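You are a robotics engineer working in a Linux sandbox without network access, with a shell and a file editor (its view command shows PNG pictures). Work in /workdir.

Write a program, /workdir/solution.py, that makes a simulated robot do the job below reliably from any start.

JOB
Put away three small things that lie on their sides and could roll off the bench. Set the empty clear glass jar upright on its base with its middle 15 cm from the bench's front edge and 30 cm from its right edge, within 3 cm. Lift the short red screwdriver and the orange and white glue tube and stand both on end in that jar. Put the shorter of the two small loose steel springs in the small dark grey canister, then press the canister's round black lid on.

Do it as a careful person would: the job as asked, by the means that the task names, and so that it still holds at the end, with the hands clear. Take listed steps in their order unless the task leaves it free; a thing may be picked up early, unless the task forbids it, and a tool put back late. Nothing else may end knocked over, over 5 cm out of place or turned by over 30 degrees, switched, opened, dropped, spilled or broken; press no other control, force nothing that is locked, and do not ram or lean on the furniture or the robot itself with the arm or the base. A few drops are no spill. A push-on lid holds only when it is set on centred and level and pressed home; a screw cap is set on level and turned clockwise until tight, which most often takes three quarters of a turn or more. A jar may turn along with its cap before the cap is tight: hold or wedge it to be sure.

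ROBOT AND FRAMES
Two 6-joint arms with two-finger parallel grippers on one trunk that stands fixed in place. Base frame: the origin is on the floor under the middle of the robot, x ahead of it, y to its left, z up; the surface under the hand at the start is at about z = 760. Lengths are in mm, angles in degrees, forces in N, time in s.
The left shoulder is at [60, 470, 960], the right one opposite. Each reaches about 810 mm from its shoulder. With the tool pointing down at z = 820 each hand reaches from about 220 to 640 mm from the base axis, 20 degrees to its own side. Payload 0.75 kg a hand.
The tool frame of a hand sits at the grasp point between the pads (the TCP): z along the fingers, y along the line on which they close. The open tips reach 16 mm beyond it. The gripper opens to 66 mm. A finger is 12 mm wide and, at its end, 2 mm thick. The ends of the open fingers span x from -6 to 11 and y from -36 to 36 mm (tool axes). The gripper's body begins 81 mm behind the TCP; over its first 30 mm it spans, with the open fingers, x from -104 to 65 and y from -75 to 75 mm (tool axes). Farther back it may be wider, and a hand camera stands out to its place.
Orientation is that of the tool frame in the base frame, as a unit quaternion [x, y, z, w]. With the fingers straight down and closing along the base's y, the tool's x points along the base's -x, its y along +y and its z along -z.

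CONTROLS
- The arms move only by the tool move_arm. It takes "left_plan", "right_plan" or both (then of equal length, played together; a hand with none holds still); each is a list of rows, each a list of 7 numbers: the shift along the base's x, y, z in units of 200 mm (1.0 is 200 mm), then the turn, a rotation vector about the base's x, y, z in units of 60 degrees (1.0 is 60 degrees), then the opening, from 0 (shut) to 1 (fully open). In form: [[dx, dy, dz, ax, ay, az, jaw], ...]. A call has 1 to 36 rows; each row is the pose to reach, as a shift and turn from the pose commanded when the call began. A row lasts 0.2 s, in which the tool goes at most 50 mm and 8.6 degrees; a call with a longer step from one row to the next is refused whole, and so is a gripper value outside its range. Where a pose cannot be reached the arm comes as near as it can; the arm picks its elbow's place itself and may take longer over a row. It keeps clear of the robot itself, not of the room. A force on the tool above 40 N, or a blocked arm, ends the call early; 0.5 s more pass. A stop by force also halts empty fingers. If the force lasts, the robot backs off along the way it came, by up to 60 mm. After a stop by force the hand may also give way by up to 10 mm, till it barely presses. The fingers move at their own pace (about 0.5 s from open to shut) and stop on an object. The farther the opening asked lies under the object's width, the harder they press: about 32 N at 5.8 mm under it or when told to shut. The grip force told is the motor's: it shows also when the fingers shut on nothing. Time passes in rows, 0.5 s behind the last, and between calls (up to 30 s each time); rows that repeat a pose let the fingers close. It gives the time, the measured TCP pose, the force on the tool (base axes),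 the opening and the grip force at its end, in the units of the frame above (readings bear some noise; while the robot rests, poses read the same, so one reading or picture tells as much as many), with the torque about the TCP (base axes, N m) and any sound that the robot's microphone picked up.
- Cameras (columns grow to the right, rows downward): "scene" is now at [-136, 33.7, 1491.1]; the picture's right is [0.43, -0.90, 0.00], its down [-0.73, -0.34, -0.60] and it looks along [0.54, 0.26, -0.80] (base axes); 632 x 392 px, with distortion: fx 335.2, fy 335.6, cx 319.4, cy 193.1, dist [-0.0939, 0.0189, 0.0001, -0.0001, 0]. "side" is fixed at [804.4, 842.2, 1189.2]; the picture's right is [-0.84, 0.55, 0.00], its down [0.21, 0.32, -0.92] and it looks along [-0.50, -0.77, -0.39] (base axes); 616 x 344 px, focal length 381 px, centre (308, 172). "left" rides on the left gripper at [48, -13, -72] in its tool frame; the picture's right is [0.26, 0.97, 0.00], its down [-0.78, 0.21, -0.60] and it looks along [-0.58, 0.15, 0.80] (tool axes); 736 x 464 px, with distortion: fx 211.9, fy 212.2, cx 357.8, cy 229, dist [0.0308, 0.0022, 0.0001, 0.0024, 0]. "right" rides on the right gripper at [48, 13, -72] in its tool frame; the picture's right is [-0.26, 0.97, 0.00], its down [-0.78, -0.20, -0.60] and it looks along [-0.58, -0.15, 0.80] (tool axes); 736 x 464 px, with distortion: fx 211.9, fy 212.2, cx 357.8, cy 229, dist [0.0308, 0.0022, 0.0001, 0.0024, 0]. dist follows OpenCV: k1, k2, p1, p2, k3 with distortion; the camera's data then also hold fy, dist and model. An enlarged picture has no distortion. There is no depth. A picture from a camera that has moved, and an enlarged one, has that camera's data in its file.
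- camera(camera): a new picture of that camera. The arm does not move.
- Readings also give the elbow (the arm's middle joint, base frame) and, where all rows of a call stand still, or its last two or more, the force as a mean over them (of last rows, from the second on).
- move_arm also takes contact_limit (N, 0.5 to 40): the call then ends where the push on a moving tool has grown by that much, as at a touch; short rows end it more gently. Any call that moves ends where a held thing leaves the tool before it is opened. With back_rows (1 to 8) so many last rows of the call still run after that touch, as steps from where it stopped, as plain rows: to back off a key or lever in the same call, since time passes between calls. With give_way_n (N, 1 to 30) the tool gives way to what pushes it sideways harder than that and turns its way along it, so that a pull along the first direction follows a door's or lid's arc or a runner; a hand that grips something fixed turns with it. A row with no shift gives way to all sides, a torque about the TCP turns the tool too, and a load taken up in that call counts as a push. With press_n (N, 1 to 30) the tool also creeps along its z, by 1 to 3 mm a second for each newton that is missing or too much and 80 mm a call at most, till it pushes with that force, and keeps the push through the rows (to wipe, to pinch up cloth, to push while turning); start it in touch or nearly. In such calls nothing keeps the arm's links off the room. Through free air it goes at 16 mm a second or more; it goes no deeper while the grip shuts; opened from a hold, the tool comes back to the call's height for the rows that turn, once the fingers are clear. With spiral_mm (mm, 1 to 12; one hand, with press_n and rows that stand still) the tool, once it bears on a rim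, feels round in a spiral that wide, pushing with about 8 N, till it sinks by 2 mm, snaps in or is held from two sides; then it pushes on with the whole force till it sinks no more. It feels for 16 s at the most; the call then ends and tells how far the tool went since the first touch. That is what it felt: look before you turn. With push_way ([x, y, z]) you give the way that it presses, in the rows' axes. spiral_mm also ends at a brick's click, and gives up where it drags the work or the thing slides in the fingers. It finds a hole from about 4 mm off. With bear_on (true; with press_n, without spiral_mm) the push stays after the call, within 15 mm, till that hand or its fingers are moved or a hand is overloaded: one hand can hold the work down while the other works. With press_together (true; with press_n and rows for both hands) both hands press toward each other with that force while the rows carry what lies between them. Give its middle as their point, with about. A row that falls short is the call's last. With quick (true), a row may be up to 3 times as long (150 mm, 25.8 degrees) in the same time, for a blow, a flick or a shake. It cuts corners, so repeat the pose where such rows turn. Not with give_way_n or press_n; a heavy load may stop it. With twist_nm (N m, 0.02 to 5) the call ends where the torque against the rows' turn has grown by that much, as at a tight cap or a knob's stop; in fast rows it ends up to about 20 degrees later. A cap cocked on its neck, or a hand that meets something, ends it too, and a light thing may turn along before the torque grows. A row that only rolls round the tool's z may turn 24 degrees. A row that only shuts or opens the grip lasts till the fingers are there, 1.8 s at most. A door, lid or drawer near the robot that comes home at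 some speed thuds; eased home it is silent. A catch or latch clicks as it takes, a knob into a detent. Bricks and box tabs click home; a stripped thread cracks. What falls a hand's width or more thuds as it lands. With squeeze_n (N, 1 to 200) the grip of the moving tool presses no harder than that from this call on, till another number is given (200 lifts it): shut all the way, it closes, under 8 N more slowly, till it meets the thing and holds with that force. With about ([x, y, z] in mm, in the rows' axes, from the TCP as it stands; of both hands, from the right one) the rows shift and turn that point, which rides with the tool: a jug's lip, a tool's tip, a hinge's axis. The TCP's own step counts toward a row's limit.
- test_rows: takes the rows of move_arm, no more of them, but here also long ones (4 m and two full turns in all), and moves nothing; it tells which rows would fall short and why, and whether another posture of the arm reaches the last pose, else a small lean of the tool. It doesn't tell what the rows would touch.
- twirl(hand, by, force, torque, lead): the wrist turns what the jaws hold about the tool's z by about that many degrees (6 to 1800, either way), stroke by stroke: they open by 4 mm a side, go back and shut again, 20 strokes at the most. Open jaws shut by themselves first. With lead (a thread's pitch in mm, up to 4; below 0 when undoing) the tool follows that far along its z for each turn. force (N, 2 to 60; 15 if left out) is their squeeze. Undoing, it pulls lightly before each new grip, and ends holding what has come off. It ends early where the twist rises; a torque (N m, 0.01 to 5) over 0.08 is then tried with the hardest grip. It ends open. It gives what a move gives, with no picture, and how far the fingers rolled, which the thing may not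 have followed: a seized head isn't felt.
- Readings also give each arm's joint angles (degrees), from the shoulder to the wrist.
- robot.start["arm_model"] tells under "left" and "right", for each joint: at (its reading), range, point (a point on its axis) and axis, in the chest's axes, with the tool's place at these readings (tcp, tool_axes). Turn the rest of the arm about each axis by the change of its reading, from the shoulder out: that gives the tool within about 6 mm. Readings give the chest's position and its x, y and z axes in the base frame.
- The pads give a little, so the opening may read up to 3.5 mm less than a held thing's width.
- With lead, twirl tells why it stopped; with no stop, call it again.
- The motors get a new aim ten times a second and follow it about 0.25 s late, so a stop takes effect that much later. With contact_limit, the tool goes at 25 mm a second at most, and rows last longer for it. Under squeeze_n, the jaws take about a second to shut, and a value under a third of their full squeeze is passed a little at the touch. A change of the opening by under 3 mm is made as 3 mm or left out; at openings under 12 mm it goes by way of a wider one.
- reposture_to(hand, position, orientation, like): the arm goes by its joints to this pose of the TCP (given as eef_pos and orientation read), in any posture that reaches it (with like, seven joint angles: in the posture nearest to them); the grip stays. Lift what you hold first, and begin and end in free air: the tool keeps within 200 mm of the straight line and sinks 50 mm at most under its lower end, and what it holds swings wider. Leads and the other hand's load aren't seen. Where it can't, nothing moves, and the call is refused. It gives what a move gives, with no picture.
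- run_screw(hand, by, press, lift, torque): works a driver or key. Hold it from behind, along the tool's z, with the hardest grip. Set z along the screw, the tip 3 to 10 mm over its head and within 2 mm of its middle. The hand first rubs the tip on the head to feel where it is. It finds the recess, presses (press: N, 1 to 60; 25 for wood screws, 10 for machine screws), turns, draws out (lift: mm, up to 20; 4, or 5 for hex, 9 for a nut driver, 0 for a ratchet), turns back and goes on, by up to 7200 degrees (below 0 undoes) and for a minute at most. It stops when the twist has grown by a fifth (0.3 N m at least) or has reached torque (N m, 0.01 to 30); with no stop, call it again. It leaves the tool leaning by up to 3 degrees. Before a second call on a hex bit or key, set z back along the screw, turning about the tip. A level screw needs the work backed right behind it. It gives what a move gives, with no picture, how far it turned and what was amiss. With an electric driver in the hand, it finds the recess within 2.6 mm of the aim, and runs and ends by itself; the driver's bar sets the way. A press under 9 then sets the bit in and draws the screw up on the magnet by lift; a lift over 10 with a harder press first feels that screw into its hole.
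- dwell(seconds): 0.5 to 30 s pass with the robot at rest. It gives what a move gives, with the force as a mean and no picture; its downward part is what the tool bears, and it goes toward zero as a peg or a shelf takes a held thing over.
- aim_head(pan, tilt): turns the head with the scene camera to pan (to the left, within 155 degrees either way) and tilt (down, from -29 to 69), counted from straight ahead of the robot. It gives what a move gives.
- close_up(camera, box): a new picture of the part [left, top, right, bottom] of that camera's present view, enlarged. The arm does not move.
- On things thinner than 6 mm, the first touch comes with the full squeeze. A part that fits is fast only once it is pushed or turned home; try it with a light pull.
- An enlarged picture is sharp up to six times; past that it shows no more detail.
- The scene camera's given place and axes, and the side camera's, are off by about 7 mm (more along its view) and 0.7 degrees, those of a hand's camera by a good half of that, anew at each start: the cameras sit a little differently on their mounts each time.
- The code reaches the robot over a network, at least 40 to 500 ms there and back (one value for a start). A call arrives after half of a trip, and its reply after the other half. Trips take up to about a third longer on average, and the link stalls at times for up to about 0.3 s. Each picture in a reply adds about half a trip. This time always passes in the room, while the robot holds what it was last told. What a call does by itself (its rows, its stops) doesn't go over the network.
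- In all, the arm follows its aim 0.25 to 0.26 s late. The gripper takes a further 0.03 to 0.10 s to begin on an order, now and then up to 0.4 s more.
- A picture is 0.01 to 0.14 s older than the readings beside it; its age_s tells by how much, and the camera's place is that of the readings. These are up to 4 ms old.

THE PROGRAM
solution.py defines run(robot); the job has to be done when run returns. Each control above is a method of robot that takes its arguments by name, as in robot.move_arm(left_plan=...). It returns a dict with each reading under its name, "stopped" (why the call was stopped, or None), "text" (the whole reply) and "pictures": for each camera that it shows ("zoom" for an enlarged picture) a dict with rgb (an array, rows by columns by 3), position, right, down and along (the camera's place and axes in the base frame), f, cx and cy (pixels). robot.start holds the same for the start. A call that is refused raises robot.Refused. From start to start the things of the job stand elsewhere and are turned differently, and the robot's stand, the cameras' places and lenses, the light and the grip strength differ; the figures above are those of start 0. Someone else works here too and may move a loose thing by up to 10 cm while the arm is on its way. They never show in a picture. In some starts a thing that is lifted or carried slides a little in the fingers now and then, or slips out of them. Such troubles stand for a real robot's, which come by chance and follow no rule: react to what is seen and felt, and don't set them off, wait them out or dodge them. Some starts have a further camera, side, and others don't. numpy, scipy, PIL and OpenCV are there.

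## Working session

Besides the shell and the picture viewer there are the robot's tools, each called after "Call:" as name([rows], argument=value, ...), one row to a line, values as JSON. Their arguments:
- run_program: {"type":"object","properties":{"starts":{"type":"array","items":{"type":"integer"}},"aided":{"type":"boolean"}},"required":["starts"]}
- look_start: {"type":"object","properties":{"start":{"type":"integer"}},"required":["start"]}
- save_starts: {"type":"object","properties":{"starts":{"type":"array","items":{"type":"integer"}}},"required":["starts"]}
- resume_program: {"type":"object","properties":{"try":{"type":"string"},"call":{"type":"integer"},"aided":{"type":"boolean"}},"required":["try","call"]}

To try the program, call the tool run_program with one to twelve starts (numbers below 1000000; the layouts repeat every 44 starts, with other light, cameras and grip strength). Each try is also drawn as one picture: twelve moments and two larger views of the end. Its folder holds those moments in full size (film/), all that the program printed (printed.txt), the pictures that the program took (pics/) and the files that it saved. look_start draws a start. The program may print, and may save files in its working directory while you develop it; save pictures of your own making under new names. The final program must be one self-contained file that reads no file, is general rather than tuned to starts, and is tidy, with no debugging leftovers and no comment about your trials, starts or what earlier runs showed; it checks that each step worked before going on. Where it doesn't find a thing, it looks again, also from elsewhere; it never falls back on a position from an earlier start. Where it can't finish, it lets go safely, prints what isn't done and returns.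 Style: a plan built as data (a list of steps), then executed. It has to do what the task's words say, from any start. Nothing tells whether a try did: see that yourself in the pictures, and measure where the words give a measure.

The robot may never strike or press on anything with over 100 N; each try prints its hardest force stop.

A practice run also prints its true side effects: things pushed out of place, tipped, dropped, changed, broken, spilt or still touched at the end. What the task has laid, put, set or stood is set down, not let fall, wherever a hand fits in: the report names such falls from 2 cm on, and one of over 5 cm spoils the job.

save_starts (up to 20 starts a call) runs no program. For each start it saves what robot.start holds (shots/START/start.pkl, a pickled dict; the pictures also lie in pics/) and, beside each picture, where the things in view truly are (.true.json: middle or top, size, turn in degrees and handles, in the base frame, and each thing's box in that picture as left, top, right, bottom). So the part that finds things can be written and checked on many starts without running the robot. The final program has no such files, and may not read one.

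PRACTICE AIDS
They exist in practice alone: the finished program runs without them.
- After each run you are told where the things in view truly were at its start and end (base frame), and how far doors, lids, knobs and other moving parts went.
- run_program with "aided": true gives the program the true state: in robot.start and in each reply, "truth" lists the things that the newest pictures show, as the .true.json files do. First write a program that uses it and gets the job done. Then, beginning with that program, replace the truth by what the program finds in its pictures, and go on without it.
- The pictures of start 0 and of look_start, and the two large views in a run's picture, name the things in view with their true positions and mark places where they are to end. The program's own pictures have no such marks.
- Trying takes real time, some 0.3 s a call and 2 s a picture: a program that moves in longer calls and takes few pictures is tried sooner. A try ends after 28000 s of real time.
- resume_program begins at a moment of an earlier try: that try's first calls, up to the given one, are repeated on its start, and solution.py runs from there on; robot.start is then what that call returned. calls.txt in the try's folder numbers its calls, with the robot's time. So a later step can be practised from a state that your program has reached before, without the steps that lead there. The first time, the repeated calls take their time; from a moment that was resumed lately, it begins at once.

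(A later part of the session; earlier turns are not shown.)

```bash
cd /workdir && cat src/c_calib.py src/e_bench.py
```

```text
# ---------------------------------------------------------------- calibration

TOUCH_NOISE = 0.4


def below(u, v):
    """Directions of a stereographic map of everything under a camera."""
    r2 = u * u + v * v
    return np.stack([2 * u, 2 * v, r2 - 1], -1) / (1 + r2)[..., None]


def landmarks(view):
    """Distinct spots of a view: their rays (camera axes) and their upright SIFT descriptions."""
    step = 0.5 / view.focal[0]
    u, v = np.meshgrid(*[np.arange(-0.9, 0.9, 0.01)] * 2)
    seen = view.sees(view.place + 1000 * below(u, v))
    u, v = np.meshgrid(np.arange(u[seen].min(), u[seen].max(), step),
                       np.arange(v[seen].min(), v[seen].max(), step))
    points = view.place + 1000 * below(u, v)
    grey = view.sample(cv2.cvtColor(view.rgb, cv2.COLOR_RGB2GRAY), points)
    usable = cv2.erode(np.uint8(view.sees(points)), np.ones((7, 7), np.uint8))
    sift = cv2.SIFT_create(contrastThreshold=0.015)
    spots = {}
    for spot in sift.detect(grey, usable):
        if spot.size < 14:
            spot.angle = 0
            spots[round(spot.pt[0]), round(spot.pt[1]), round(spot.size)] = spot
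    spots, looks = sift.compute(grey, sorted(spots.values(), key=lambda s: -s.response)[:1200])
    if looks is None:
        return np.zeros((0, 3)), np.zeros((0, 128), np.float32)
    at = (np.array([spot.pt for spot in spots]) - 0.25) * step + [u[0, 0], v[0, 0]]
    return below(*at.T) @ view.pose[:3, :3], np.sqrt(looks / looks.sum(1, keepdims=True))


def link_landmarks(views, found, slack):
    """Lists of (view, landmark) that show the same spot; slack is the angle that a ray may miss."""
    pairs = []
    for i, j in itertools.combinations(range(len(views)), 2):
        (rays_a, looks_a), (rays_b, looks_b) = found[i], found[j]
        if min(len(rays_a), len(rays_b)) < 20 or np.allclose(views[i].place, views[j].place):
            continue
        a, b = (np.float32(rays @ view.pose[:3, :3].T)
                for rays, view in ((rays_a, views[i]), (rays_b, views[j])))
        base = np.float32(unit(views[j].place - views[i].place))
        across = unit(np.cross(base, a)).astype(np.float32) @ b.T
        fits = ((np.abs(across) < slack) & (a @ b.T > 0.75)
                & ((a @ base)[:, None] - (b @ base)[None] > -slack))
        alike = np.where(fits, looks_a @ looks_b.T, 0)
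        rows, best = np.arange(len(alike)), alike.argmax(1)
        first, mutual = alike[rows, best], alike.argmax(0)[best] == rows
        alike[rows, best] = 0
        good = mutual & (first > 0.92) & (1 - first < 0.55 * (1 - alike.max(1)))
        rows, best = rows[good], best[good]
        if len(rows) < 12:
            continue
        if slack > 0.05:
            u, v = rays_a[rows], rays_b[best]
            _, agree = cv2.findEssentialMat(u[:, :2] / u[:, 2:], v[:, :2] / v[:, 2:], np.eye(3),
                                            cv2.RANSAC, 0.99, 0.003, 300)
            if agree is None or agree.sum() < 11:
                continue
            rows, best = rows[agree.ravel() > 0], best[agree.ravel() > 0]
        pairs += [(-first[x], (i, x), (j, y)) for x, y in zip(rows, best)]
    tracks = {}
    for _, one, other in sorted(pairs):
        a, b = (tracks.setdefault(key, dict([key])) for key in (one, other))
        if not a.keys() & b.keys():
            a.update(b)
            tracks.update({key: a for key in b.items()})
    return [list(t.items()) for t in {id(t): t for t in tracks.values()}.values() if len(t) >= 3]


def adjust(body, views, found, slack, touches=()):
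    """Fit joint offsets, camera mounts and landmark places to all pictures at once.

    Touches are (arm, joints, read pose) of shut fingers resting on the bench.
    Returns how many well-fitting landmarks each view shows.
    """
    tracks = link_landmarks(views, found, slack)
    if len(tracks) < 50:
        return np.zeros(len(views), int)
    which = np.array([i for track in tracks for i, _ in track])
    spot = np.array([k for k, track in enumerate(tracks) for _ in track])
    rays = np.array([found[i][0][x] for track in tracks for i, x in track])
    firsts = np.flatnonzero(np.diff(spot, prepend=-1))
    poses = np.array([view.pose for view in views])[which]
    seen = np.einsum('nij,nj->ni', poses[:, :3, :3], rays)
    range_ = np.minimum((poses[:, 2, 3] - TABLE - 20) / np.maximum(-seen[:, 2], 0.1), 1500)
    places = (np.add.reduceat(poses[:, :3, 3] + seen * range_[:, None], firsts)
              / np.bincount(spot)[:, None])
    slot = {'left': 0, 'right': 14, 'scene': 20}
    spread = np.r_[np.tile(np.r_[[0.03, 0.02, 0.02, 0.05, 0.05, 0.05], [0.002] * 2,
                                 [0.006] * 3, [3.5] * 3], 2), [0.012] * 3, [8.0] * 3]
    noise = np.array([0.4 / min(view.focal[0], 500) for view in views])[which]
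    noise = noise * np.array([0.6 if view.camera == 'scene' else 1 for view in views])[which]
    left, right = body.arms.values()
    numbers = np.r_[left.offsets, body.mounts['left'], right.offsets, body.mounts['right'],
                    body.mounts['scene']]
    for turn in range(20):
        for name, at in slot.items():
            body.mounts[name] = numbers[at + 8:at + 14].copy()
            if name in body.arms:
                body.arms[name].offsets = numbers[at:at + 8].copy()
        effect = np.zeros((len(views), 6, 34))
        for i, view in enumerate(views):
            body.locate(view)
            at = slot[view.camera]
            effect[i, :3, at + 8:at + 11] = effect[i, 3:, at + 11:at + 14] = view.pose[:3, :3]
            if view.joints is not None:
                arm = body.arms[view.camera]
                terms = arm.error_terms(view.joints)
                axes, points, _ = arm.chain(view.joints + terms @ arm.offsets)
                effect[i, :, at:at + 8] = np.r_[axes.T, np.cross(axes, view.place - points).T] @ terms
        poses = np.array([view.pose for view in views])[which]
        sight = places[spot] - poses[:, :3, 3]
        length = np.linalg.norm(sight, axis=1)
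        sight /= length[:, None]
        seen = np.einsum('nij,nj->ni', poses[:, :3, :3], rays)
        miss = np.linalg.norm(sight - seen, axis=1)
        scale = np.maximum(noise, 0.3 * slack * 0.7 ** turn)
        weight = 1 / np.hypot(scale, miss)
        by_place = (np.eye(3) - sight[:, :, None] * sight[:, None]) * (weight / length)[:, None, None]
        by_number = np.concatenate([skew(seen) * weight[:, None, None], -by_place], 2) @ effect[which]
        residual = (sight - seen) * weight[:, None]
        own = np.linalg.inv(np.add.reduceat(by_place @ by_place, firsts) + 1e-7 * np.eye(3))
        cross = np.add.reduceat(by_place @ by_number, firsts)
        pull = np.add.reduceat(by_place @ residual[:, :, None], firsts)
        rows, mixed = by_number.reshape(-1, 34), cross.reshape(-1, 34)
        normal = rows.T @ rows - mixed.T @ (own @ cross).reshape(-1, 34) + np.diag(spread ** -2)
        slope = rows.T @ residual.ravel() - mixed.T @ (own @ pull).ravel() + numbers / spread ** 2
        for arm, joints, told in touches:
            tip = min(apply(arm.correction(joints) @ told, fingers(0)[0]), key=lambda point: point[2])
            axes, points, _ = arm.chain(joints)
            row, at = np.zeros(34), slot[arm.name]
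            row[at:at + 8] = np.cross(axes, tip - points)[:, 2] @ arm.error_terms(joints)
            normal += np.outer(row, row) / TOUCH_NOISE ** 2
            slope += row * (tip[2] - TABLE) / TOUCH_NOISE ** 2
        step = -np.linalg.solve(normal, slope)
        numbers += step
        move = (own @ (pull + cross @ step[:, None]))[:, :, 0]
        places -= move / np.maximum(1, 3 * np.linalg.norm(move, axis=1) / length[firsts])[:, None]
    fits = miss < 2.5 * noise
    sure = np.add.reduceat(fits.astype(int), firsts) >= 3
    return np.bincount(which[fits & sure[spot]], minlength=len(views))


PARK = {'left': pose(facing(0), [330, 500, 1060]), 'right': pose(facing(20), [300, -380, 1060])}
# Places high over the bench, each with the (heading, pitch, spin) from which a hand looks round.
SURVEY = {
    'left': [((400, 470, 1080), [(0, 0, 0), (90, 10, 0), (-80, 15, 10)]),
             ((520, 400, 1010), [(-100, 5, 0), (0, 25, 70), (70, 20, 0), (-10, -5, 0)]),
             ((400, 300, 1090), [(-30, 15, -70), (60, 20, 0), (-110, 20, -40)]),
             ((470, 200, 1030), [(-120, 20, -90), (-30, 25, 60), (30, 15, -40)]),
             ((330, 160, 1060), [(-50, 0, 0), (-130, 25, -90), (20, 25, 20)]),
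             ((380, 70, 980), [(-50, 15, -90), (-50, 15, 70)])],
    'right': [((290, -130, 1070), [(50, 0, 0), (120, 20, 60), (-10, 20, -20)]),
              ((410, -70, 1020), [(50, 15, 90), (120, 25, 0), (-10, 15, 0), (50, 10, -80)]),
              ((320, 0, 1060), [(60, 15, 0), (130, 30, 70), (0, 30, -50)]),
              ((420, 90, 1050), [(60, 40, 0)]),
              ((300, 60, 970), [(70, 20, 0), (70, 20, 90), (60, 20, -80)]),
              ((330, -60, 950), [(40, -10, 0), (60, 0, -70)])]}


def survey(body):
    """Pictures of the bench from the head and from the empty hands in many postures."""
    body.look('scene')
    views = [body.zoom('scene', np.array([x, y, TABLE]), 170) for x, y in ((420, 0), (500, 380))]
    for name, arm in body.arms.items():
        if arm.load:
            continue
        for place, turns in SURVEY[name]:
            for turn in turns:
                target = pose(facing(*turn), place)
                if arm.posture(target) is not None:
                    body.go(arm, target)
                    views.append(body.look(name))
        body.go(arm, PARK[name])
    return views


def calibrate(body, views):
    """Calibrate arms and cameras from pictures alone; returns the pictures' landmarks."""
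    found = [landmarks(view) for view in views]
    for slack in (0.2, 0.008):
        counts = adjust(body, views, found, slack)
    for name in body.arms:
        if sum(count >= 15 for view, count in zip(views, counts) if view.camera == name) < 8:
            raise Trouble(f'the {name} arm could not be calibrated')
    return found


# ---------------------------------------------------------------- the bench

def find_corner(views):
    """Pose of the bench's front right corner; x runs to the back, y to the left."""
    grid = plane_grid((60, 560), (-420, 260), TABLE, 2)
    light = -cv2.GaussianBlur(darkness(top_view(views, grid)[0]), None, 0.8)
    found = []
    for heading in np.arange(-15, 15.1, 0.5):
        turn = rot(UP * np.radians(heading))
        cells = (grid @ turn.T - grid[0, 0]) / 2
        image = ndimage.map_coordinates(light, [cells[..., 1], cells[..., 0]], order=1, mode='nearest')
        front = np.gradient(image, axis=1)[160:280, :160].mean(0)
        column = front.argmax()
        right = np.gradient(image, axis=0)[:200, column + 8:column + 70].mean(1)
        found.append((front.max() + right.max(), min(front.max(), right.max()),
                      pose(turn, turn @ grid[right.argmax(), column])))
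    _, weaker, corner = max(found, key=lambda item: item[0])
    if weaker < 0.1:
        raise Trouble("the bench's edges were not found")
    return corner


def taken_or_bare(view):
    """Per pixel: 0 where hidden, 1 on the bare bench or its green mat, 2 on anything else."""
    r, g, b = np.moveaxis(np.float32(view.rgb), -1, 0)
    low, high = view.rgb.min(-1), view.rgb.max(-1)
    bare = (low > 125) & (low > 0.8 * high) | (g > 1.3 * np.maximum(r, b)) & (g > 70)
    bare = cv2.morphologyEx(np.uint8(bare), cv2.MORPH_OPEN, np.ones((3, 3), np.uint8))
    return np.uint8(view.free > 0) * (2 - bare)


class Bench:
    """The bench's place, and the distance from any point to its walls and the clutter on it."""
    CELL = 5
    DEPTH, WIDTH = 570, 800
    SIDE_WALL = (183, 255)  # how far behind the front edge it begins, and its height

    def __init__(self, views):
        self.corner = find_corner(views)
        self.grid = plane_grid((100, 920), (-400, 720), TABLE, self.CELL)
        self.heights = np.zeros(self.grid.shape[:2])
        marks = [taken_or_bare(view) for view in views]
        for height in range(5, 111, self.CELL):
            bare = taken = 0
            for view, mark in zip(views, marks):
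                found = view.sample(mark, self.grid + UP * height, smooth=False)
                behind = self.grid + (self.grid - view.place) * height / (view.place[2] - TABLE - height)
                bare = bare + (found == 1)
                taken = taken + ((found == 2) & self.holds(behind))
            self.heights[(bare <= 0.06 * taken) & (taken >= 8)] = height + 3
        back, left, _ = np.moveaxis(apply(inverse(self.corner), self.grid), -1, 0)
        begins, height = self.SIDE_WALL
        self.heights[(back > begins) & (left < 2) & (left > -24)] = height
        self.heights[back > self.DEPTH + 15] = height
        self.field = None

    def at(self, back, left, height=0.0):
        return apply(self.corner, [back, left, height])

    def holds(self, points):
        back, left, _ = np.moveaxis(apply(inverse(self.corner), points), -1, 0)
        return (back > 0) & (back < self.DEPTH) & (left > 0) & (left < self.WIDTH)

    def forget(self, point, radius):
        """Take a thing that is tracked by itself out of the clutter."""
        near = np.linalg.norm((self.grid - point)[..., :2], axis=-1) < radius
        self.heights[near & (self.heights < 80)] = 0
        self.field = None

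    def distance(self, points):
        if self.field is None:
            empty = np.arange(0.5, 70) * self.CELL > self.heights[..., None]
            self.field = (ndimage.distance_transform_edt(empty) - 0.5) * self.CELL
        cells = (points - self.grid[0, 0]) / self.CELL - [0, 0, 0.5]
        return ndimage.map_coordinates(self.field, cells.T[[1, 0, 2]], order=1, mode='nearest')
```

```bash
cd /workdir && cat src/d_vision.py
```

```text
# ---------------------------------------------------------------- finding things

# A tint turns a picture (and its pixels per mm) into an image in which a thing is bright.

def darkness(rgb, scale=None):
    return -2 * np.log(rgb.mean(-1, dtype=np.float32) + 12)


def haze(rgb, scale):
    """Darkness, scaled up for the faint edges of glass."""
    return 4 * darkness(rgb)


def greyness(rgb, scale):
    """Mid grey, as bare steel looks from afar in a picture with a white bench."""
    low, high = np.float32(rgb.min(-1)), np.float32(rgb.max(-1))
    return np.clip(np.minimum(195 - high, low - 30) / 50, 0, 1) * (low > 0.7 * high)


def vividness(pale, strong):
    """Adds up two measures of a colour: one that is met through glass or glare, and a strict one."""
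    return np.clip(pale - 0.5, 0, 1) + np.clip(strong - 0.5, 0, 1)


def redness(rgb, scale):
    r, g, b = np.moveaxis(rgb / (np.float32(rgb[..., :1]) + 15), -1, 0)
    excess = r - np.maximum(g, b)
    return vividness(10 * (excess - 2 * np.maximum(g - b, 0)), 3.5 * (excess - np.abs(g - b)))


def orangeness(rgb, scale):
    r, g, b = np.moveaxis(rgb / (np.float32(rgb[..., :1]) + 15), -1, 0)
    return vividness(7 * np.minimum(r - g, 2.5 * (g - b)), 4.5 * np.minimum(r - g, 2 * (g - b)))


def coils(rgb, scale):
    """Patches that are ribbed as finely as a spring."""
    blur = lambda image, mm: cv2.GaussianBlur(image, None, mm * scale)
    ripple = np.abs(blur(darkness(rgb), 0.14) - blur(darkness(rgb), 0.4))
    energy = blur(np.minimum(ripple, 0.12), 0.5)
    disc = cv2.getStructuringElement(cv2.MORPH_ELLIPSE, (int(2 * scale) * 2 + 1,) * 2)
    return 12 * cv2.morphologyEx(energy, cv2.MORPH_OPEN, disc)


FLANK, RIM, SEAM, FACE = range(4)


def flank(*profile):
    """Edges along both sides of a profile of (distance along the axis, radius)."""
    along, radius = np.array(profile, float).T
    s = np.linspace(along[0], along[-1], int(min(np.ptp(along) / 3, 12)) + 3)[1:-1]
    slope = np.interp(s + 0.5, along, radius) - np.interp(s - 0.5, along, radius)
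    return [(FLANK, a, np.interp(a, along, radius), side, -b, 1)
            for a, b in zip(s, slope) for side in (-1, 1)]


def circle_edge(kind, s, radius, outward=0, count=12):
    """Edges round a circle: a body's end (RIM), a change of paint (SEAM) or a top (FACE)."""
    return [(kind, s, radius, 2 * np.pi * (k + 0.5) / count, outward, kind != SEAM)
            for k in range(count)]


def drum(low, high, radius, count, kind=RIM):
    return (flank((low, radius), (high, radius)) + circle_edge(kind, low, radius, -1, count)
            + circle_edge(kind, high, radius, 1, count))


class Thing:
    """A body of revolution whose edges show in a tint. Its axis starts at the end to go down.

    level: the height at which it is sought from above. sure: the least match that confirms it.
    lying: height of its middle and rise of its axis, if it rests on its side. faint: the contrast
    beyond which an edge is not its own. afar: its tint from far off, if that is another.
    """

    def __init__(self, name, tint, profile, edges, level, sure=0.3, lying=None, faint=np.inf, afar=None):
        self.name, self.tint, self.edges = name, tint, np.array(edges, float)
        self.profile = np.array(profile, float)
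        self.length, self.radius = self.profile.max(0)
        self.extent = np.hypot(self.length / 2, self.radius)
        self.level, self.sure, self.lying, self.faint = level, sure, lying, faint
        self.afar = afar
        self.middle = self.axis = self.vessel = None
        self.known, self.passed, self.base, self.misses = False, False, TABLE, 0

    def at(self, s):
        return self.middle + self.axis * (s - self.length / 2)

    @property
    def frame(self):
        return pose(rot(UP * np.radians(heading_of(self.axis) if self.lying else 0)), self.middle)

    def rim_points(self):
        """Points on the surface, for telling how near it comes to others."""
        across = unit(np.cross(self.axis, [0.1, 0.7, 0.7]))
        ring = np.array([rot(self.axis * a) @ across for a in np.arange(12) * np.pi / 6])
        return np.concatenate([self.at(s) + ring * self.width(s) / 2
                               for s in np.linspace(0, self.length, 4)])

    def distance(self, points):
        """Roughly from points to the thing's surface."""
        along = (points - self.middle) @ self.axis
        across = np.linalg.norm(points - self.middle - along[:, None] * self.axis, axis=1)
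        return np.hypot(np.maximum(np.abs(along) - self.length / 2, 0),
                        np.maximum(across - self.width(along + self.length / 2) / 2, 0))

    def width(self, s):
        return 2 * np.interp(s, *self.profile.T)

    def grip_width(self, s):
        """The width between pads whose middles are at s."""
        return self.width(s + np.linspace(-6, 6, 5)).max()

    def resting(self, x, y, heading):
        """Middles and axes of the thing at rest on the bench."""
        x, y, heading = np.broadcast_arrays(x, y, heading)
        height, rise = self.lying or (self.length / 2, np.pi / 2)
        axis = np.stack([np.cos(heading) * np.cos(rise), np.sin(heading) * np.cos(rise),
                         np.full(x.shape, np.sin(rise))], -1)
        return np.stack([x, y, np.full(x.shape, self.base + height)], -1), axis

    def worth(self, contrast):
        """How well a step in the tint speaks for an edge of this thing."""
        return contrast / (np.abs(contrast) + 0.4) / (1 + (contrast / self.faint) ** 4)

    def outline(self, middles, axes, eye):
        """For each pose: edge points as seen from the eye, their normals, and which ones show."""
        kind, s, radius, angle, axial, radial = self.edges.T
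        axes = axes[:, None]
        centres = middles[:, None] + (s - self.length / 2)[:, None] * axes
        along = ((eye - centres) * axes).sum(-1)
        toward = eye - centres - along[..., None] * axes
        across = np.linalg.norm(toward, axis=-1) + 1e-6
        grazing = (radius - axial * along) / across
        angle = np.where(kind == FLANK, angle * np.arccos(np.clip(grazing, -1, 1)), angle)
        toward /= across[..., None]
        out = np.cos(angle)[..., None] * toward + np.sin(angle)[..., None] * np.cross(axes, toward)
        facing_eye, distance = np.cos(angle) * across - radius, np.hypot(along, across)
        shows = np.select([kind == FLANK, kind == RIM, kind == SEAM],
                          [np.abs(grazing) < 1, (facing_eye > 0) != (axial * along > 0),
                           facing_eye > 0.3 * distance], along > 0.15 * distance)
        return centres + radius[:, None] * out, axial[:, None] * axes + radial[:, None] * out, shows


def match(thing, parts, middles, axes, reach):
    """Mean contrast across the thing's edges, for each pose, over (view, tint, edges in sight)."""
    total, weight = 0, 0.1 * len(thing.edges)
    for view, image, in_sight in parts:
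        points, normals, shows = thing.outline(middles, axes, view.place)
        both = points + np.array([-reach, reach])[:, None, None, None] * normals
        inside, outside = view.sample(image, both)
        total = total + (thing.worth(inside - outside) * shows * in_sight).sum(1)
        weight = weight + (shows * in_sight).sum(1)
    return total / weight


def fit(thing, views, place, steps, spreads, reaches, scan=0):
    """Climb from zeros to the numbers whose pose, place(numbers), matches the views best.

    Edges are sought within each reach (mm) in turn; numbers beyond their spreads cost a little.
    The first move may go up to scan steps along the first two numbers.
    """
    numbers = np.zeros(len(steps))
    middle = place(numbers[None])[0][0]
    crops = [view.crop(middle, thing.extent + 20) for view in views]
    crops = [(view, thing.tint(view.rgb, view.scale(middle))) for view in crops if view is not None]
    if not crops:
        return numbers, 0.0
    near = [m for m in itertools.product((0, -1, 1), repeat=len(numbers)) if np.count_nonzero(m) <= 2]
    far = [m + near[0][2:] for m in itertools.product(range(-scan, scan + 1), repeat=2)]
    for reach in reaches:
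        parts = []
        for view, image in crops:
            points = thing.outline(*place(numbers[None]), view.place)[0][0]
            pixels = reach * view.scale(middle)
            parts.append((view, cv2.GaussianBlur(image, None, max(0.6 * pixels, 0.5)),
                          view.shows(points, pixels)))
        for size in (reach, reach / 2.5):
            for _ in range(8):
                trials, far = numbers + size * steps * np.array(near + far), []
                scores = (match(thing, parts, *place(trials), reach)
                          - 0.01 * np.log1p((trials / spreads) ** 2).sum(1))
                numbers = trials[scores.argmax()]
                if scores.argmax() == 0:
                    break
    return numbers, scores.max()


def fit_closely(thing, views, place, steps, spreads):
    """Middle, axis and match from enlarged pictures, for a thing near its guess or farther off."""
    fits = [fit(thing, views, place, steps, spreads, reaches, scan) for reaches, scan in (
        ((1.5, 0.8, 0.45), 0), ((0.9, 0.45), 8), ((4.0, 2.0, 0.9, 0.45), 0))]
    numbers, score = max(fits, key=lambda found: found[1])
    middles, axes = place(numbers[None])
    return middles[0], axes[0], score


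def best_views(views, point, count):
    """The views that show a point most closely and steeply."""
    worth = [view.sees(point[None])[0] * view.scale(point) * unit(view.place - point)[2]
             for view in views]
    return [views[k] for k in np.argsort(worth)[::-1][:count] if worth[k] > 0]


def top_view(views, grid):
    """Colours of a level grid: the median over the views, of which steep ones count most."""
    colours, weights = [], []
    for view in views:
        steep = unit(view.place - grid)[..., 2]
        weight = view.sees(grid) * (steep > 0.5) * steep ** 4 * np.minimum(view.scale(grid), 1.5) ** 2
        colours.append(view.sample(view.rgb, grid))
        weights.append(np.float32(weight))
    colours, weights = np.array(colours), np.array(weights)
    order = np.argsort(colours.sum(-1, dtype=np.uint16), 0)
    running = np.cumsum(np.take_along_axis(weights, order, 0), 0)
    median = np.take_along_axis(order, (running < 0.55 * running[-1]).sum(0)[None], 0)
    return np.take_along_axis(colours, median[..., None], 0)[0], running[-1] > 0


def guesses(thing, views, x_range, y_range, count, step=1.5):
    """Likely (x, y, heading) of a thing at rest, from a top view."""
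    grid = plane_grid(x_range, y_range, TABLE + thing.level, step)
    colours, seen = top_view(views, grid)
    pad = int(thing.length / step) + 20
    image = np.pad(cv2.GaussianBlur(thing.tint(colours, 1 / step), None, 0.8), pad, 'edge')
    rows, columns = seen.shape
    best, turned = np.full(seen.shape, -1.0), np.zeros(seen.shape)
    for heading in np.radians(np.arange(0, 360, 10) if thing.lying else [0]):
        middle, axis = thing.resting(np.zeros(1), 0, heading)
        points, normals, shows = (a[0] for a in thing.outline(middle, axis, np.array([1, 1, 1e5])))
        ends = (points[:, :2] + np.array([-2, 2])[:, None, None] * normals[:, :2])[:, shows]
        score = np.zeros(seen.shape, np.float32)
        for (x0, y0), (x1, y1) in zip(*(np.round(ends / step).astype(int) + pad)):
            score += thing.worth(image[y0:y0 + rows, x0:x0 + columns] - image[y1:y1 + rows, x1:x1 + columns])
        score /= shows.sum()
        turned[score > best] = heading
        best = np.maximum(best, score)
    peaks = np.argwhere(seen & (best == ndimage.maximum_filter(best, 11)))
    peaks = peaks[np.argsort(-best[tuple(peaks.T)])[:count]]
    return [(*grid[r, c, :2], turned[r, c]) for r, c in peaks]


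def at_rest(thing, x, y, heading):
    """The place, steps and spreads for fitting a resting thing near a guess."""
    def place(numbers):
        return thing.resting(x + numbers[:, 0], y + numbers[:, 1], heading + numbers[:, 2:].sum(1))

    count = 3 if thing.lying else 2
    return place, np.array([1, 1, 2.5 / thing.length])[:count], np.array([20, 20, 1])[:count]


def fit_resting(thing, views, middle, axis):
    return fit_closely(thing, views, *at_rest(thing, *middle[:2], np.radians(heading_of(axis))))


def fit_on_end(thing, views, floor):
    """Middle, axis and match of a thing in a jar: upright, unless it matches far better leaning."""
    def standing(foot, tilt):
        def place(numbers):
            tilts = np.tile(tilt, (len(numbers), 1))
            tilts[:, :numbers.shape[1] - 2] += numbers[:, 2:]
            axes = Rotation.from_rotvec(tilts).apply(UP)
            lift = thing.width(0) / 2 * np.linalg.norm(axes[:, :2], axis=1)
            return foot + np.c_[numbers[:, :2], lift] + axes * thing.length / 2, axes
        return place

    def best(places, count):
        scales = np.r_[1, 1, [2.5 / thing.length] * 2][:count], np.array([15, 15, 0.4, 0.4])[:count]
        places.sort(key=lambda place: -fit(thing, views, place, *scales, (2.5,))[1])
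        return max((fit_closely(thing, views, place, *scales) for place in places[:4]),
                   key=lambda found: found[2])

    ways = [(flat(heading), flat(heading + 90)) for heading in range(0, 360, 30)]
    upright = best([standing(floor + way * far, 0 * UP) for way, _ in ways for far in (7, 15)], 2)
    leaning = best([standing(floor - way * back + side * aside, side * tilt) for way, side in ways
                    for back, tilt in ((8, 0.4), (16, 0.6), (20, 0.85)) for aside in (-11, 0, 11)], 4)
    return upright if upright[2] > 0.8 * leaning[2] else leaning


def runs_on(view, thing, middle, axis):
    """Whether the thing's tint goes on beyond one of its ends, as that of a longer one does."""
    image = thing.tint(view.rgb, view.scale(middle))
    mean = lambda low, high: view.sample(image, middle + np.linspace(low, high, 9)[:, None] * axis).mean()
    end = thing.length / 2
    return max(mean(end + 3, end + 7), mean(-end - 7, -end - 3)) > 0.8 * mean(5 - end, end - 5)


def glint(view, canister):
    """How strongly bright metal shows deep inside the dark canister."""
    grid = plane_grid((-13, 13), (-13, 13), 0, 0.2)
    points = canister.at(canister.length) + grid
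    lower = points + (points - view.place) * 18 / (view.place[2] - points[..., 2:])
    deep = ((np.linalg.norm(grid, axis=-1) < 12) & view.sees(points)
            & (np.linalg.norm((lower - canister.middle)[..., :2], axis=-1) < 13))
    image = view.sample(darkness(view.rgb), points)
    ripple = cv2.GaussianBlur(image, None, 8) - cv2.GaussianBlur(image, None, 1.5)
    return np.percentile(ripple[deep], 98) if deep.sum() > 2000 else 0.0


def search(thing, views, x_range, y_range, count=20):
    """Fitted (middle, axis, match) for the likely places of a thing, the best first."""
    thing = copy.copy(thing)
    thing.tint = thing.afar or thing.tint
    fits = []
    for x, y, heading in guesses(thing, views, x_range, y_range, count):
        place, *rest = at_rest(thing, x, y, heading)
        nearest = best_views(views, np.array([x, y, TABLE + thing.level]), 8)
        numbers, score = fit(thing, nearest, place, *rest, (2.5, 1.2))
        fits.append((*(item[0] for item in place(numbers[None])), score))
    fits.sort(key=lambda found: -found[2])
    return [found for k, found in enumerate(fits)
            if all(np.linalg.norm(found[0] - better[0]) > 12 for better in fits[:k])]


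HANDLE = [(0, 7), (2, 9.6), (6, 12), (12, 13.3), (16, 13.4), (24, 12.6), (32, 10.8), (40, 8.8),
          (47, 8.1), (54, 8.8), (59, 9.6), (62, 9)]


def things():
    return {
        'jar': Thing('glass jar', haze, [(0, 31), (65, 31)], drum(0, 65, 31, 32), level=3, faint=4),
        'canister': Thing('canister', darkness, [(0, 15.5), (49, 15.5)],
                          circle_edge(FACE, 48.7, 14.15, count=36)
                          + circle_edge(FACE, 48.7, 15.3, count=36), level=49),
        'lid': Thing('canister lid', darkness, [(0, 17.7), (7, 17.7)], drum(0, 6.7, 17.3, 36), level=5),
        'screwdriver': Thing('screwdriver', redness, HANDLE + [(62.5, 2.7), (86, 2.7), (94, 0.5)],
                             flank(*HANDLE) + circle_edge(RIM, 0, 7, -1) + circle_edge(RIM, 62, 9, 1)
                             + circle_edge(FACE, 60.5, 9.4, count=18), level=11, lying=(10.2, -0.1)),
        'tube': Thing('glue tube', orangeness, [(0, 4.9), (15, 4.9), (20, 7.5), (53, 7.5), (57.3, 1.5)],
                      drum(0, 15, 4.9, 8) + drum(22.3, 31.3, 7.5, 10, SEAM)
                      + drum(34.8, 40.8, 7.5, 10, SEAM) + drum(48, 52.8, 7.5, 10, SEAM),
                      level=10, lying=(7.5, 0)),
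        'spring': Thing('short spring', coils, [(0, 4.3), (26.5, 4.3)], drum(0, 26.5, 4, 24),
                        level=4, sure=0.2, lying=(4.3, 0), afar=greyness)}
```

```bash
cd /workdir && cat src/f_hands.py
```

```text
# ---------------------------------------------------------------- moving among things

FLOOR = 4  # of the jar and of the canister, over the bench


class Unreachable(Trouble):
    """No pose for a step is within reach and clear of obstacles."""


def raised(tool, height):
    return shifted(tool, UP * max(height - tool[2, 3], 0))


def backed(tool, by):
    return shifted(tool, -by * tool[:3, 2])


def approach(tool, height):
    """The pose that lies higher by so much, back along the fingers."""
    return backed(tool, -height / tool[2, 2])


def angle_between(one, other):
    return np.degrees(np.linalg.norm(difference(one, other)[1]))


def lowest(tool, points):
    return apply(tool, points.reshape(-1, 3))[:, 2].min()


class Load:
    """A held thing: its middle and axis in the tool frame."""

    def __init__(self, thing, tool):
        self.thing = thing
        self.middle, self.axis = apply(inverse(tool), thing.middle), thing.axis @ tool[:3, :3]

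    def follow(self, tool):
        self.thing.middle, self.thing.axis = apply(tool, self.middle), tool[:3, :3] @ self.axis

    def points(self):
        local = copy.copy(self.thing)
        local.middle, local.axis = self.middle, self.axis
        return local.rim_points()

    def upright(self, heading, foot, tilt=0.0):
        """The tool pose that has the thing upright, or tilted, with its lower end at a point."""
        rotation = facing(heading, tilt + np.degrees(np.arctan2(-self.axis[0], -self.axis[2])))
        return pose(rotation, foot - rotation @ (self.middle - self.axis * self.thing.length / 2))


class Hands:
    """Moves the hands clear of obstacles and keeps track of the things."""

    def __init__(self, robot):
        self.body = Body(robot)
        self.arms = list(self.body.arms.values())
        self.things = things()
        self.bench = self.views = None
        self.failures, self.dice = 0, np.random.default_rng(0)

    def other(self, arm):
        return next(one for one in self.arms if one is not arm)

    def holder(self, thing):
        return next((arm for arm in self.arms if arm.load and arm.load.thing is thing), None)

    def free_arms(self):
        return [arm for arm in self.arms if not arm.load]

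    def heading(self, arm, point):
        return heading_of(point - arm.points[0])

    def clearance(self, points, but=None):
        """From each point to the clutter and to the things that rest on the bench."""
        return np.min([self.bench.distance(points)] + [
            thing.distance(points) for thing in self.things.values()
            if thing.known and thing is not but and not self.holder(thing)], 0)

    def distance(self, points):
        return min(self.clearance(points).min(), points[:, 2].min() - TABLE)

    def lowest_parts(self, arm):
        """The fingertips and the load, in the tool frame."""
        return np.r_[fingers(arm.gap)[:, :4].reshape(-1, 3), arm.load.points() if arm.load else [PADS]]

    def bare_spots(self, radius):
        """(cost, point) for places on the front part of the bench with that much room round them."""
        places = np.array(list(itertools.product(range(80, 260, 25), range(70, 400, 25))))
        points = np.array([self.bench.at(back, left, 2) for back, left in places])
        return [(max(70 - room, 0) / 4 + max(130 - back, 0) / 10, point - 2 * UP)
                for (back, _), point, room in zip(places, points, self.clearance(points)) if room > radius]

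    def room(self, arm, tool, joints):
        """The room round the hand and the forearm; the fingers need less of it, their ends none."""
        roots = fingers(24).reshape(-1, 3)
        elbow, _, wrist = arm.chain(joints)[1][2:5]
        return min(self.distance(apply(tool, np.concatenate(HAND))),
                   self.distance(apply(tool, roots[roots[:, 2] < -30])) + 8,
                   self.bench.distance(np.linspace(wrist, elbow, 10)).min() - 30)

    def strain(self, arm, tool):
        """How bad a pose is: 0 if it is well within reach and clear of obstacles."""
        joints = arm.posture(tool)
        if joints is None:
            return np.inf
        return (max(32 - arm.room(joints), 0) ** 2 / 10
                + max(20 - self.room(arm, tool, joints), 0) ** 2 / 5)

    def easiest(self, options, what, limit=90):
        """Of options (cost, [(arm, pose), ...], choice), the choice with least cost and strain.

        After repeated failures the costs are jumbled a little, so that another way gets its turn.
        """
        jumble = 8 * max(self.failures - 1, 0)
        options = [(cost + jumble * self.dice.random(), *rest) for cost, *rest in options]
        best, least = None, limit
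        for cost, poses, choice in sorted(options, key=lambda option: option[0]):
            for arm, tool in poses:
                cost += self.strain(arm, tool) if cost < least else 0
            if cost < least:
                best, least = choice, cost
                seen = poses  #dev
        self.note(what, 'cost', round(least, 1), best is not None and [(a.name, self.angles(t), round(a.room(a.posture(t))), round(self.room(a, t, a.posture(t)))) for a, t in seen])  #dev
        if best is None:
            raise Unreachable(f'no hand can {what}')
        return best

    # ---- moving

    def check_load(self, arm):
        if arm.load:
            thing = arm.load.thing
            arm.load.follow(arm.pose)
            if arm.gap < 1.5:
                self.note('LOST', thing.name, arm.gap, arm.pose[:3, 3], self.true(thing))  #dev
                arm.load, thing.known = None, False
                raise Trouble(f'the {thing.name} slipped out of the fingers')

    def move(self, arm, *targets, **options):
        """Move through free air."""
        stopped = self.body.go(arm, *targets, **options)
        if stopped:
            self.note('STOPPED', stopped)  #dev
            self.body.call('dwell', seconds=1.5)
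        self.check_load(arm)
        if stopped:
            raise Trouble(f'the {arm.name} hand was {stopped}')

    def settle(self, arm, target, within=1.0):
        """Move to a pose and correct until the fingertips are there."""
        bias, misses = arm.bias.copy(), []
        for count in range(8):
            self.move(arm, target, stride=20)
            misses.append(apply(target, PADS) - apply(arm.pose, PADS))
            if np.linalg.norm(misses[-1]) < within + 0.1 * count:
                break
            if count > 1 and (misses[-3:] @ unit(misses[-1])).min() > 3.5:
                arm.bias = bias
                raise Trouble(f'something is in the way of the {arm.name} hand')
        self.note('  settle', count + 1, round(np.linalg.norm(misses[-1]), 1))  #dev

    def travel(self, arm, target):
        """Go to a pose over whatever stands in the way."""
        parts, ways = self.lowest_parts(arm), []
        for height in (0, 880, 930, 990, 1060):
            way = [raised(arm.pose, height), raised(target, height), target]
            try:
                path = self.body.route(arm, way, 15)
            except Trouble:
                continue
            tools = [(arm.pose, arm.joints)] + [(arm.correction(joints) @ told, joints) for told, joints in path]
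            rooms = [min(self.room(arm, tool, joints), self.distance(apply(tool, parts)))
                     for tool, joints in tools]
            if min(rooms) > min(2, rooms[0] - 2):
                ways.append((max(min(30, rooms[0], rooms[-1]) - min(rooms), 3), height, way))
                if ways[-1][0] == 3:
                    break
        if not ways:
            raise Unreachable(f'the {arm.name} hand has no free way')
        way = min(ways)[2]
        self.move(arm, *[tool for tool, last in zip(way, [arm.pose] + way)
                         if np.abs(tool - last).max() > 0.01] or [target])

    def park(self, arm):
        if np.linalg.norm(arm.pose[:3, 3] - PARK[arm.name][:3, 3]) > 60:
            self.travel(arm, PARK[arm.name])

    def bring(self, arm, target):
        """Send the other hand out of the way and go to a pose."""
        self.park(self.other(arm))
        self.travel(arm, target)

    def rise(self, arm, height, stride=15):
        """Go straight up by a height, or by as much of it as the arm reaches."""
        for share in (1, 0.75, 0.5, 0.25):
            target = shifted(arm.pose, UP * height * share)
            if arm.posture(target) is not None:
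                return self.move(arm, target, stride=stride)

    def touch_down(self, arm, tool, beyond):
        """Lower the hand a little beyond a pose; returns how far over that pose it came to rest."""
        self.body.go(arm, shifted(tool, -UP * beyond), stride=5, free=False)
        self.check_load(arm)
        self.note('down', difference(arm.pose, tool)[0], arm.force, self.body.reply['stopped'] or '')  #dev
        return arm.pose[2, 3] - tool[2, 3]

    # ---- looking

    def pictures(self, thing, cameras, radius=None):
        """Enlarged pictures of a thing; whatever else a hand holds may hide it."""
        views = [self.body.zoom(camera, thing.middle, radius or thing.extent + 12) for camera in cameras]
        for view, arm in itertools.product(views, self.arms):
            if arm.load and arm.load.thing is not thing:
                view.hide(arm.load.thing.rim_points(), 2.0)
        return views

    def refit(self, thing, arm, doubt=1.0):
        """Update a resting thing's place from a hand's picture; False if it is not there."""
        views = self.pictures(thing, [arm.name])
        middle, axis, score = fit_resting(thing, views, thing.middle, thing.axis)
        self.note('refit', thing.name, round(score, 2), 'by', middle - thing.middle, 'vs truth', self.off(thing, middle, axis), views, thing, middle, axis)  #dev
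        thing.known = score >= thing.sure * doubt and not (thing.afar and runs_on(views[0], thing, middle, axis))
        if thing.known:
            thing.middle, thing.axis = middle, axis
        return thing.known

    def sight(self, arm, thing, tool, side=UP):
        """The cost of looking at a thing from a pose: it should show whole, and from that side."""
        view = self.body.eye(arm.name, tool)
        for points in [*fingers(arm.gap), *([arm.load.points()] if arm.load else [])]:
            view.hide(apply(tool, points), 3.0)
        hidden = 1 - view.shows(thing.rim_points(), 12).mean()
        aslant = np.linalg.norm(unit(view.place - thing.middle) - side)
        room = self.distance(apply(tool, self.lowest_parts(arm)))
        return 60 * hidden + (10 if arm.load else 20) * aslant + max(20 - room, 0) ** 2 / 5

    def look_from_above(self, thing, height=130, side=UP):
        """Bring a free hand's camera over the place where a thing is thought to be."""
        options = []
        for arm, pitch, turn, ahead, higher in itertools.product(
                self.free_arms(), (-15, 0, 20, 40), (0, -45, 45), (80, 40, 0, -50), (0, 50)):
            heading = self.heading(arm, thing.middle) + turn
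            tool = pads_at(facing(heading, pitch),
                           np.r_[thing.middle[:2], TABLE + height + higher] + ahead * flat(heading))
            away = np.linalg.norm(tool[:3, 3] - arm.pose[:3, 3])
            options.append((self.sight(arm, thing, tool, side) + abs(turn) / 30 + higher / 20 + away / 200,
                            [(arm, tool)], (arm, tool)))
        arm, tool = self.easiest(options, f'look at the {thing.name}')
        self.bring(arm, tool)
        return arm

    def spot(self, thing, views, near=None):
        """Find a thing on the bench, or near a point; doubtful places are looked at from close by."""
        low, high = self.bench.at(0, 0), self.bench.at(Bench.DEPTH, Bench.WIDTH)
        if near is not None:
            low, high = np.maximum(low, near - 170), np.minimum(high, near + 170)
        thing.known, thing.base, before = False, TABLE, thing.middle
        found = [place for place in search(thing, views, *np.c_[low, high][:2])
                 if self.bench.holds(place[0])]
        self.note('spot', thing.name, [(m[:2].round().tolist(), round(float(s), 2)) for m, _, s in found[:3]], self.true(thing))  #dev
        scores = [score for _, _, score in found] + [0, 0]
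        plain = not thing.afar and scores[0] > max(0.5, scores[1] + 0.1)
        for thing.middle, thing.axis, score in found[:8 if thing.afar else 3]:
            with contextlib.suppress(Unreachable):
                if plain or score > 0.2 and self.refit(thing, self.look_from_above(thing), 1.5):
                    thing.known = True
                    return True
        thing.middle = before
        return False

    def glance(self, thing):
        """Pictures of the bench round the place where a thing last was."""
        point = np.r_[thing.middle[:2], TABLE]
        views = []
        for x, y in ((0, 0), (-90, 0), (0, 90), (70, 0), (0, -90), (-110, -80), (-110, 80)):
            options = [(pitch / 10 + 30 * bool(arm.load) + np.linalg.norm(point - arm.pose[:3, 3]) / 100,
                        [(arm, tool)], (arm, tool))
                       for arm, pitch in itertools.product(self.arms, (0, 20, 40))
                       for tool in [pads_at(facing(self.heading(arm, point), pitch), point + [x, y, 200])]]
            with contextlib.suppress(Unreachable):
                arm, tool = self.easiest(options, 'look round', 70)
                self.bring(arm, tool)
                views.append(self.body.look(arm.name))
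                if arm.load:
                    views[-1].hide(arm.load.thing.rim_points(), 2.0)
        return views + [self.body.zoom('scene', point, 170)]

    def locate(self, thing):
        """Find a thing whose place is not known: round where it last was, then on the whole bench."""
        if thing.known:
            return
        if thing.middle is None:
            self.spot(thing, self.views)
        else:
            self.spot(thing, self.glance(thing), thing.middle)
        if not thing.known:
            for arm in self.arms:
                self.park(arm)
            self.views = survey(self.body)
            if not self.spot(thing, self.views):
                raise Trouble(f'the {thing.name} was not found')

    def home_in(self, thing, choose, heights):
        """Approach a resting thing along the fingers and look at it anew at each height.

        choose() gives the arm and its pose at the thing; the last estimate of both is returned.
        """
        for _ in range(4):
            self.locate(thing)
            arm, tool = choose()
            relative, start = inverse(thing.frame) @ tool, thing.middle
            self.bring(arm, approach(tool, heights[0]))
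            for height in heights:
                if height != heights[0]:
                    self.settle(arm, approach(thing.frame @ relative, height), 2.0)
                if not self.refit(thing, arm) or np.linalg.norm(thing.middle - start) > 12:
                    self.move(arm, approach(tool, heights[0]))
                    break
            else:
                return arm, thing.frame @ relative
        raise Trouble(f'the {thing.name} did not stay in sight')

    def bring_over(self, arm, vessel, choose):
        """Bring the load over a vessel, look at both and return the pose that choose() then gives."""
        self.locate(vessel)
        tool = choose()
        for _ in range(5):
            ahead, height = -unit(tool[:3, 0] * [1, 1, 0]), self.headroom(arm, vessel, tool) + 15
            options = [(self.sight(arm, vessel, place) + higher / 8, [(arm, place)], place)
                       for by, higher in itertools.product(range(-90, 61, 10), (0, 25, 55))
                       for place in [shifted(tool, UP * (height + higher) + ahead * by)]]
            self.bring(arm, self.easiest(options, f'look at the {vessel.name}', 200))
            self.inspect(arm, arm.name, 'scene')
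            there = self.refit(vessel, arm)
            if there and vessel is self.things['jar']:
                for thing in self.contents(vessel):
                    self.see_inside(vessel, arm, thing)
            self.locate(vessel)
            last, tool = tool, choose()
            if there and np.linalg.norm(difference(tool, last)[0]) < 14 and angle_between(tool, last) < 16:
                return tool
        raise Trouble(f'the {vessel.name} did not stay in sight')

    def see_inside(self, vessel, arm, thing):
        """Whether a thing shows in the canister, or on its end in the jar; its place is updated."""
        if vessel is self.things['canister']:
            middle, axis = vessel.at(FLOOR + thing.length / 2), UP
            score = glint(self.pictures(vessel, [arm.name])[0], vessel)
            self.note('glint', round(score, 2))  #dev
            there = score > 0.55
        else:
            views = self.pictures(vessel, [arm.name, 'scene'], 65)
            middle, axis, score = fit_on_end(thing, views, vessel.at(FLOOR))
            self.note('on end', thing.name, round(score, 2), 'vs truth', self.off(thing, middle, axis), views, thing, middle, axis)  #dev
            there = score > 0.2 and np.linalg.norm((middle - vessel.middle)[:2]) < vessel.radius
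        if there:
            thing.middle, thing.axis, thing.known, thing.vessel = middle, axis, True, vessel
        return there

    def contents(self, vessel):
        return [thing for thing in self.things.values() if thing.vessel is vessel]

    def headroom(self, arm, vessel, tool):
        """How far over a pose the load is just clear of a vessel and what stands in it."""
        top = max(thing.at(thing.length)[2] for thing in [vessel] + self.contents(vessel))
        return top + 8 - lowest(tool, arm.load.points())

    # ---- holding

    def grip(self, arm, thing, width, force, centred=True):
        """Close the fingers on a thing that is this wide between them."""
        for _ in range(3):
            gap = self.body.jaws(arm, 0, squeeze_n=force)
            if not self.body.reply['stopped']:
                break
        self.note('grip', thing.name, 'gap', gap, 'of', round(width, 1), self.body.reply[arm.name + '_finger_force'], 'force', arm.force)  #dev
        if not max(width - 4.5, width / 4, 1.8) < gap < width + 3:
            self.body.jaws(arm, width + 8)
            raise Trouble(f'the fingers did not close on the {thing.name}')
        arm.load, thing.vessel, thing.base = Load(thing, arm.pose), None, TABLE
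        if centred:
            arm.load.middle[1], arm.load.axis = 0, unit(arm.load.axis * [1, 0, 1])

    def release(self, arm, by):
        arm.load = None
        self.body.jaws(arm, arm.gap + by)

    def inspect(self, arm, *cameras):
        """Find out from enlarged pictures how a held thing lies in the fingers."""
        load, tool, thing = arm.load, arm.pose, arm.load.thing
        views = self.pictures(thing, cameras)
        pivot = load.middle + load.axis * (load.axis @ (PADS - load.middle))
        ways = np.array([load.axis, np.cross([0, 1, 0], load.axis), [0, 1, 0]])
        steps = np.array([1, 0.7, 0.5, 2.5 / thing.length])
        spreads = np.array([2.5, 1.5, 1.5, 0.07] if thing.lying else [0.15, 1.5, 1.5, 0.01])

        def fit_swung(degrees):
            def place(numbers):
                turns = Rotation.from_rotvec((numbers[:, 3:] + np.radians(degrees)) * [0, 1, 0])
                middles = pivot + turns.apply(load.middle - pivot + numbers[:, :3] @ ways)
                return apply(tool, middles), turns.apply(load.axis) @ tool[:3, :3].T
            return fit_closely(thing, views, place, steps, spreads)

        middle, axis, score = fit_swung(0)
        if score < 0.6 * thing.sure and thing.lying:
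            middle, axis, score = max(map(fit_swung, (-60, -40, -20, 20, 40, 60)), key=lambda found: found[2])
        self.note('inspect', thing.name, round(score, 2), ways @ ((middle - thing.middle) @ tool[:3, :3]), round(np.degrees(np.cross(thing.axis, axis) @ tool[:3, 1]), 1), 'gap', arm.gap, 'vs truth', self.off(thing, middle, axis), views, thing, middle, axis)  #dev
        if score >= 0.6 * thing.sure:
            thing.middle, thing.axis = middle, axis
            arm.load = Load(thing, tool)
```

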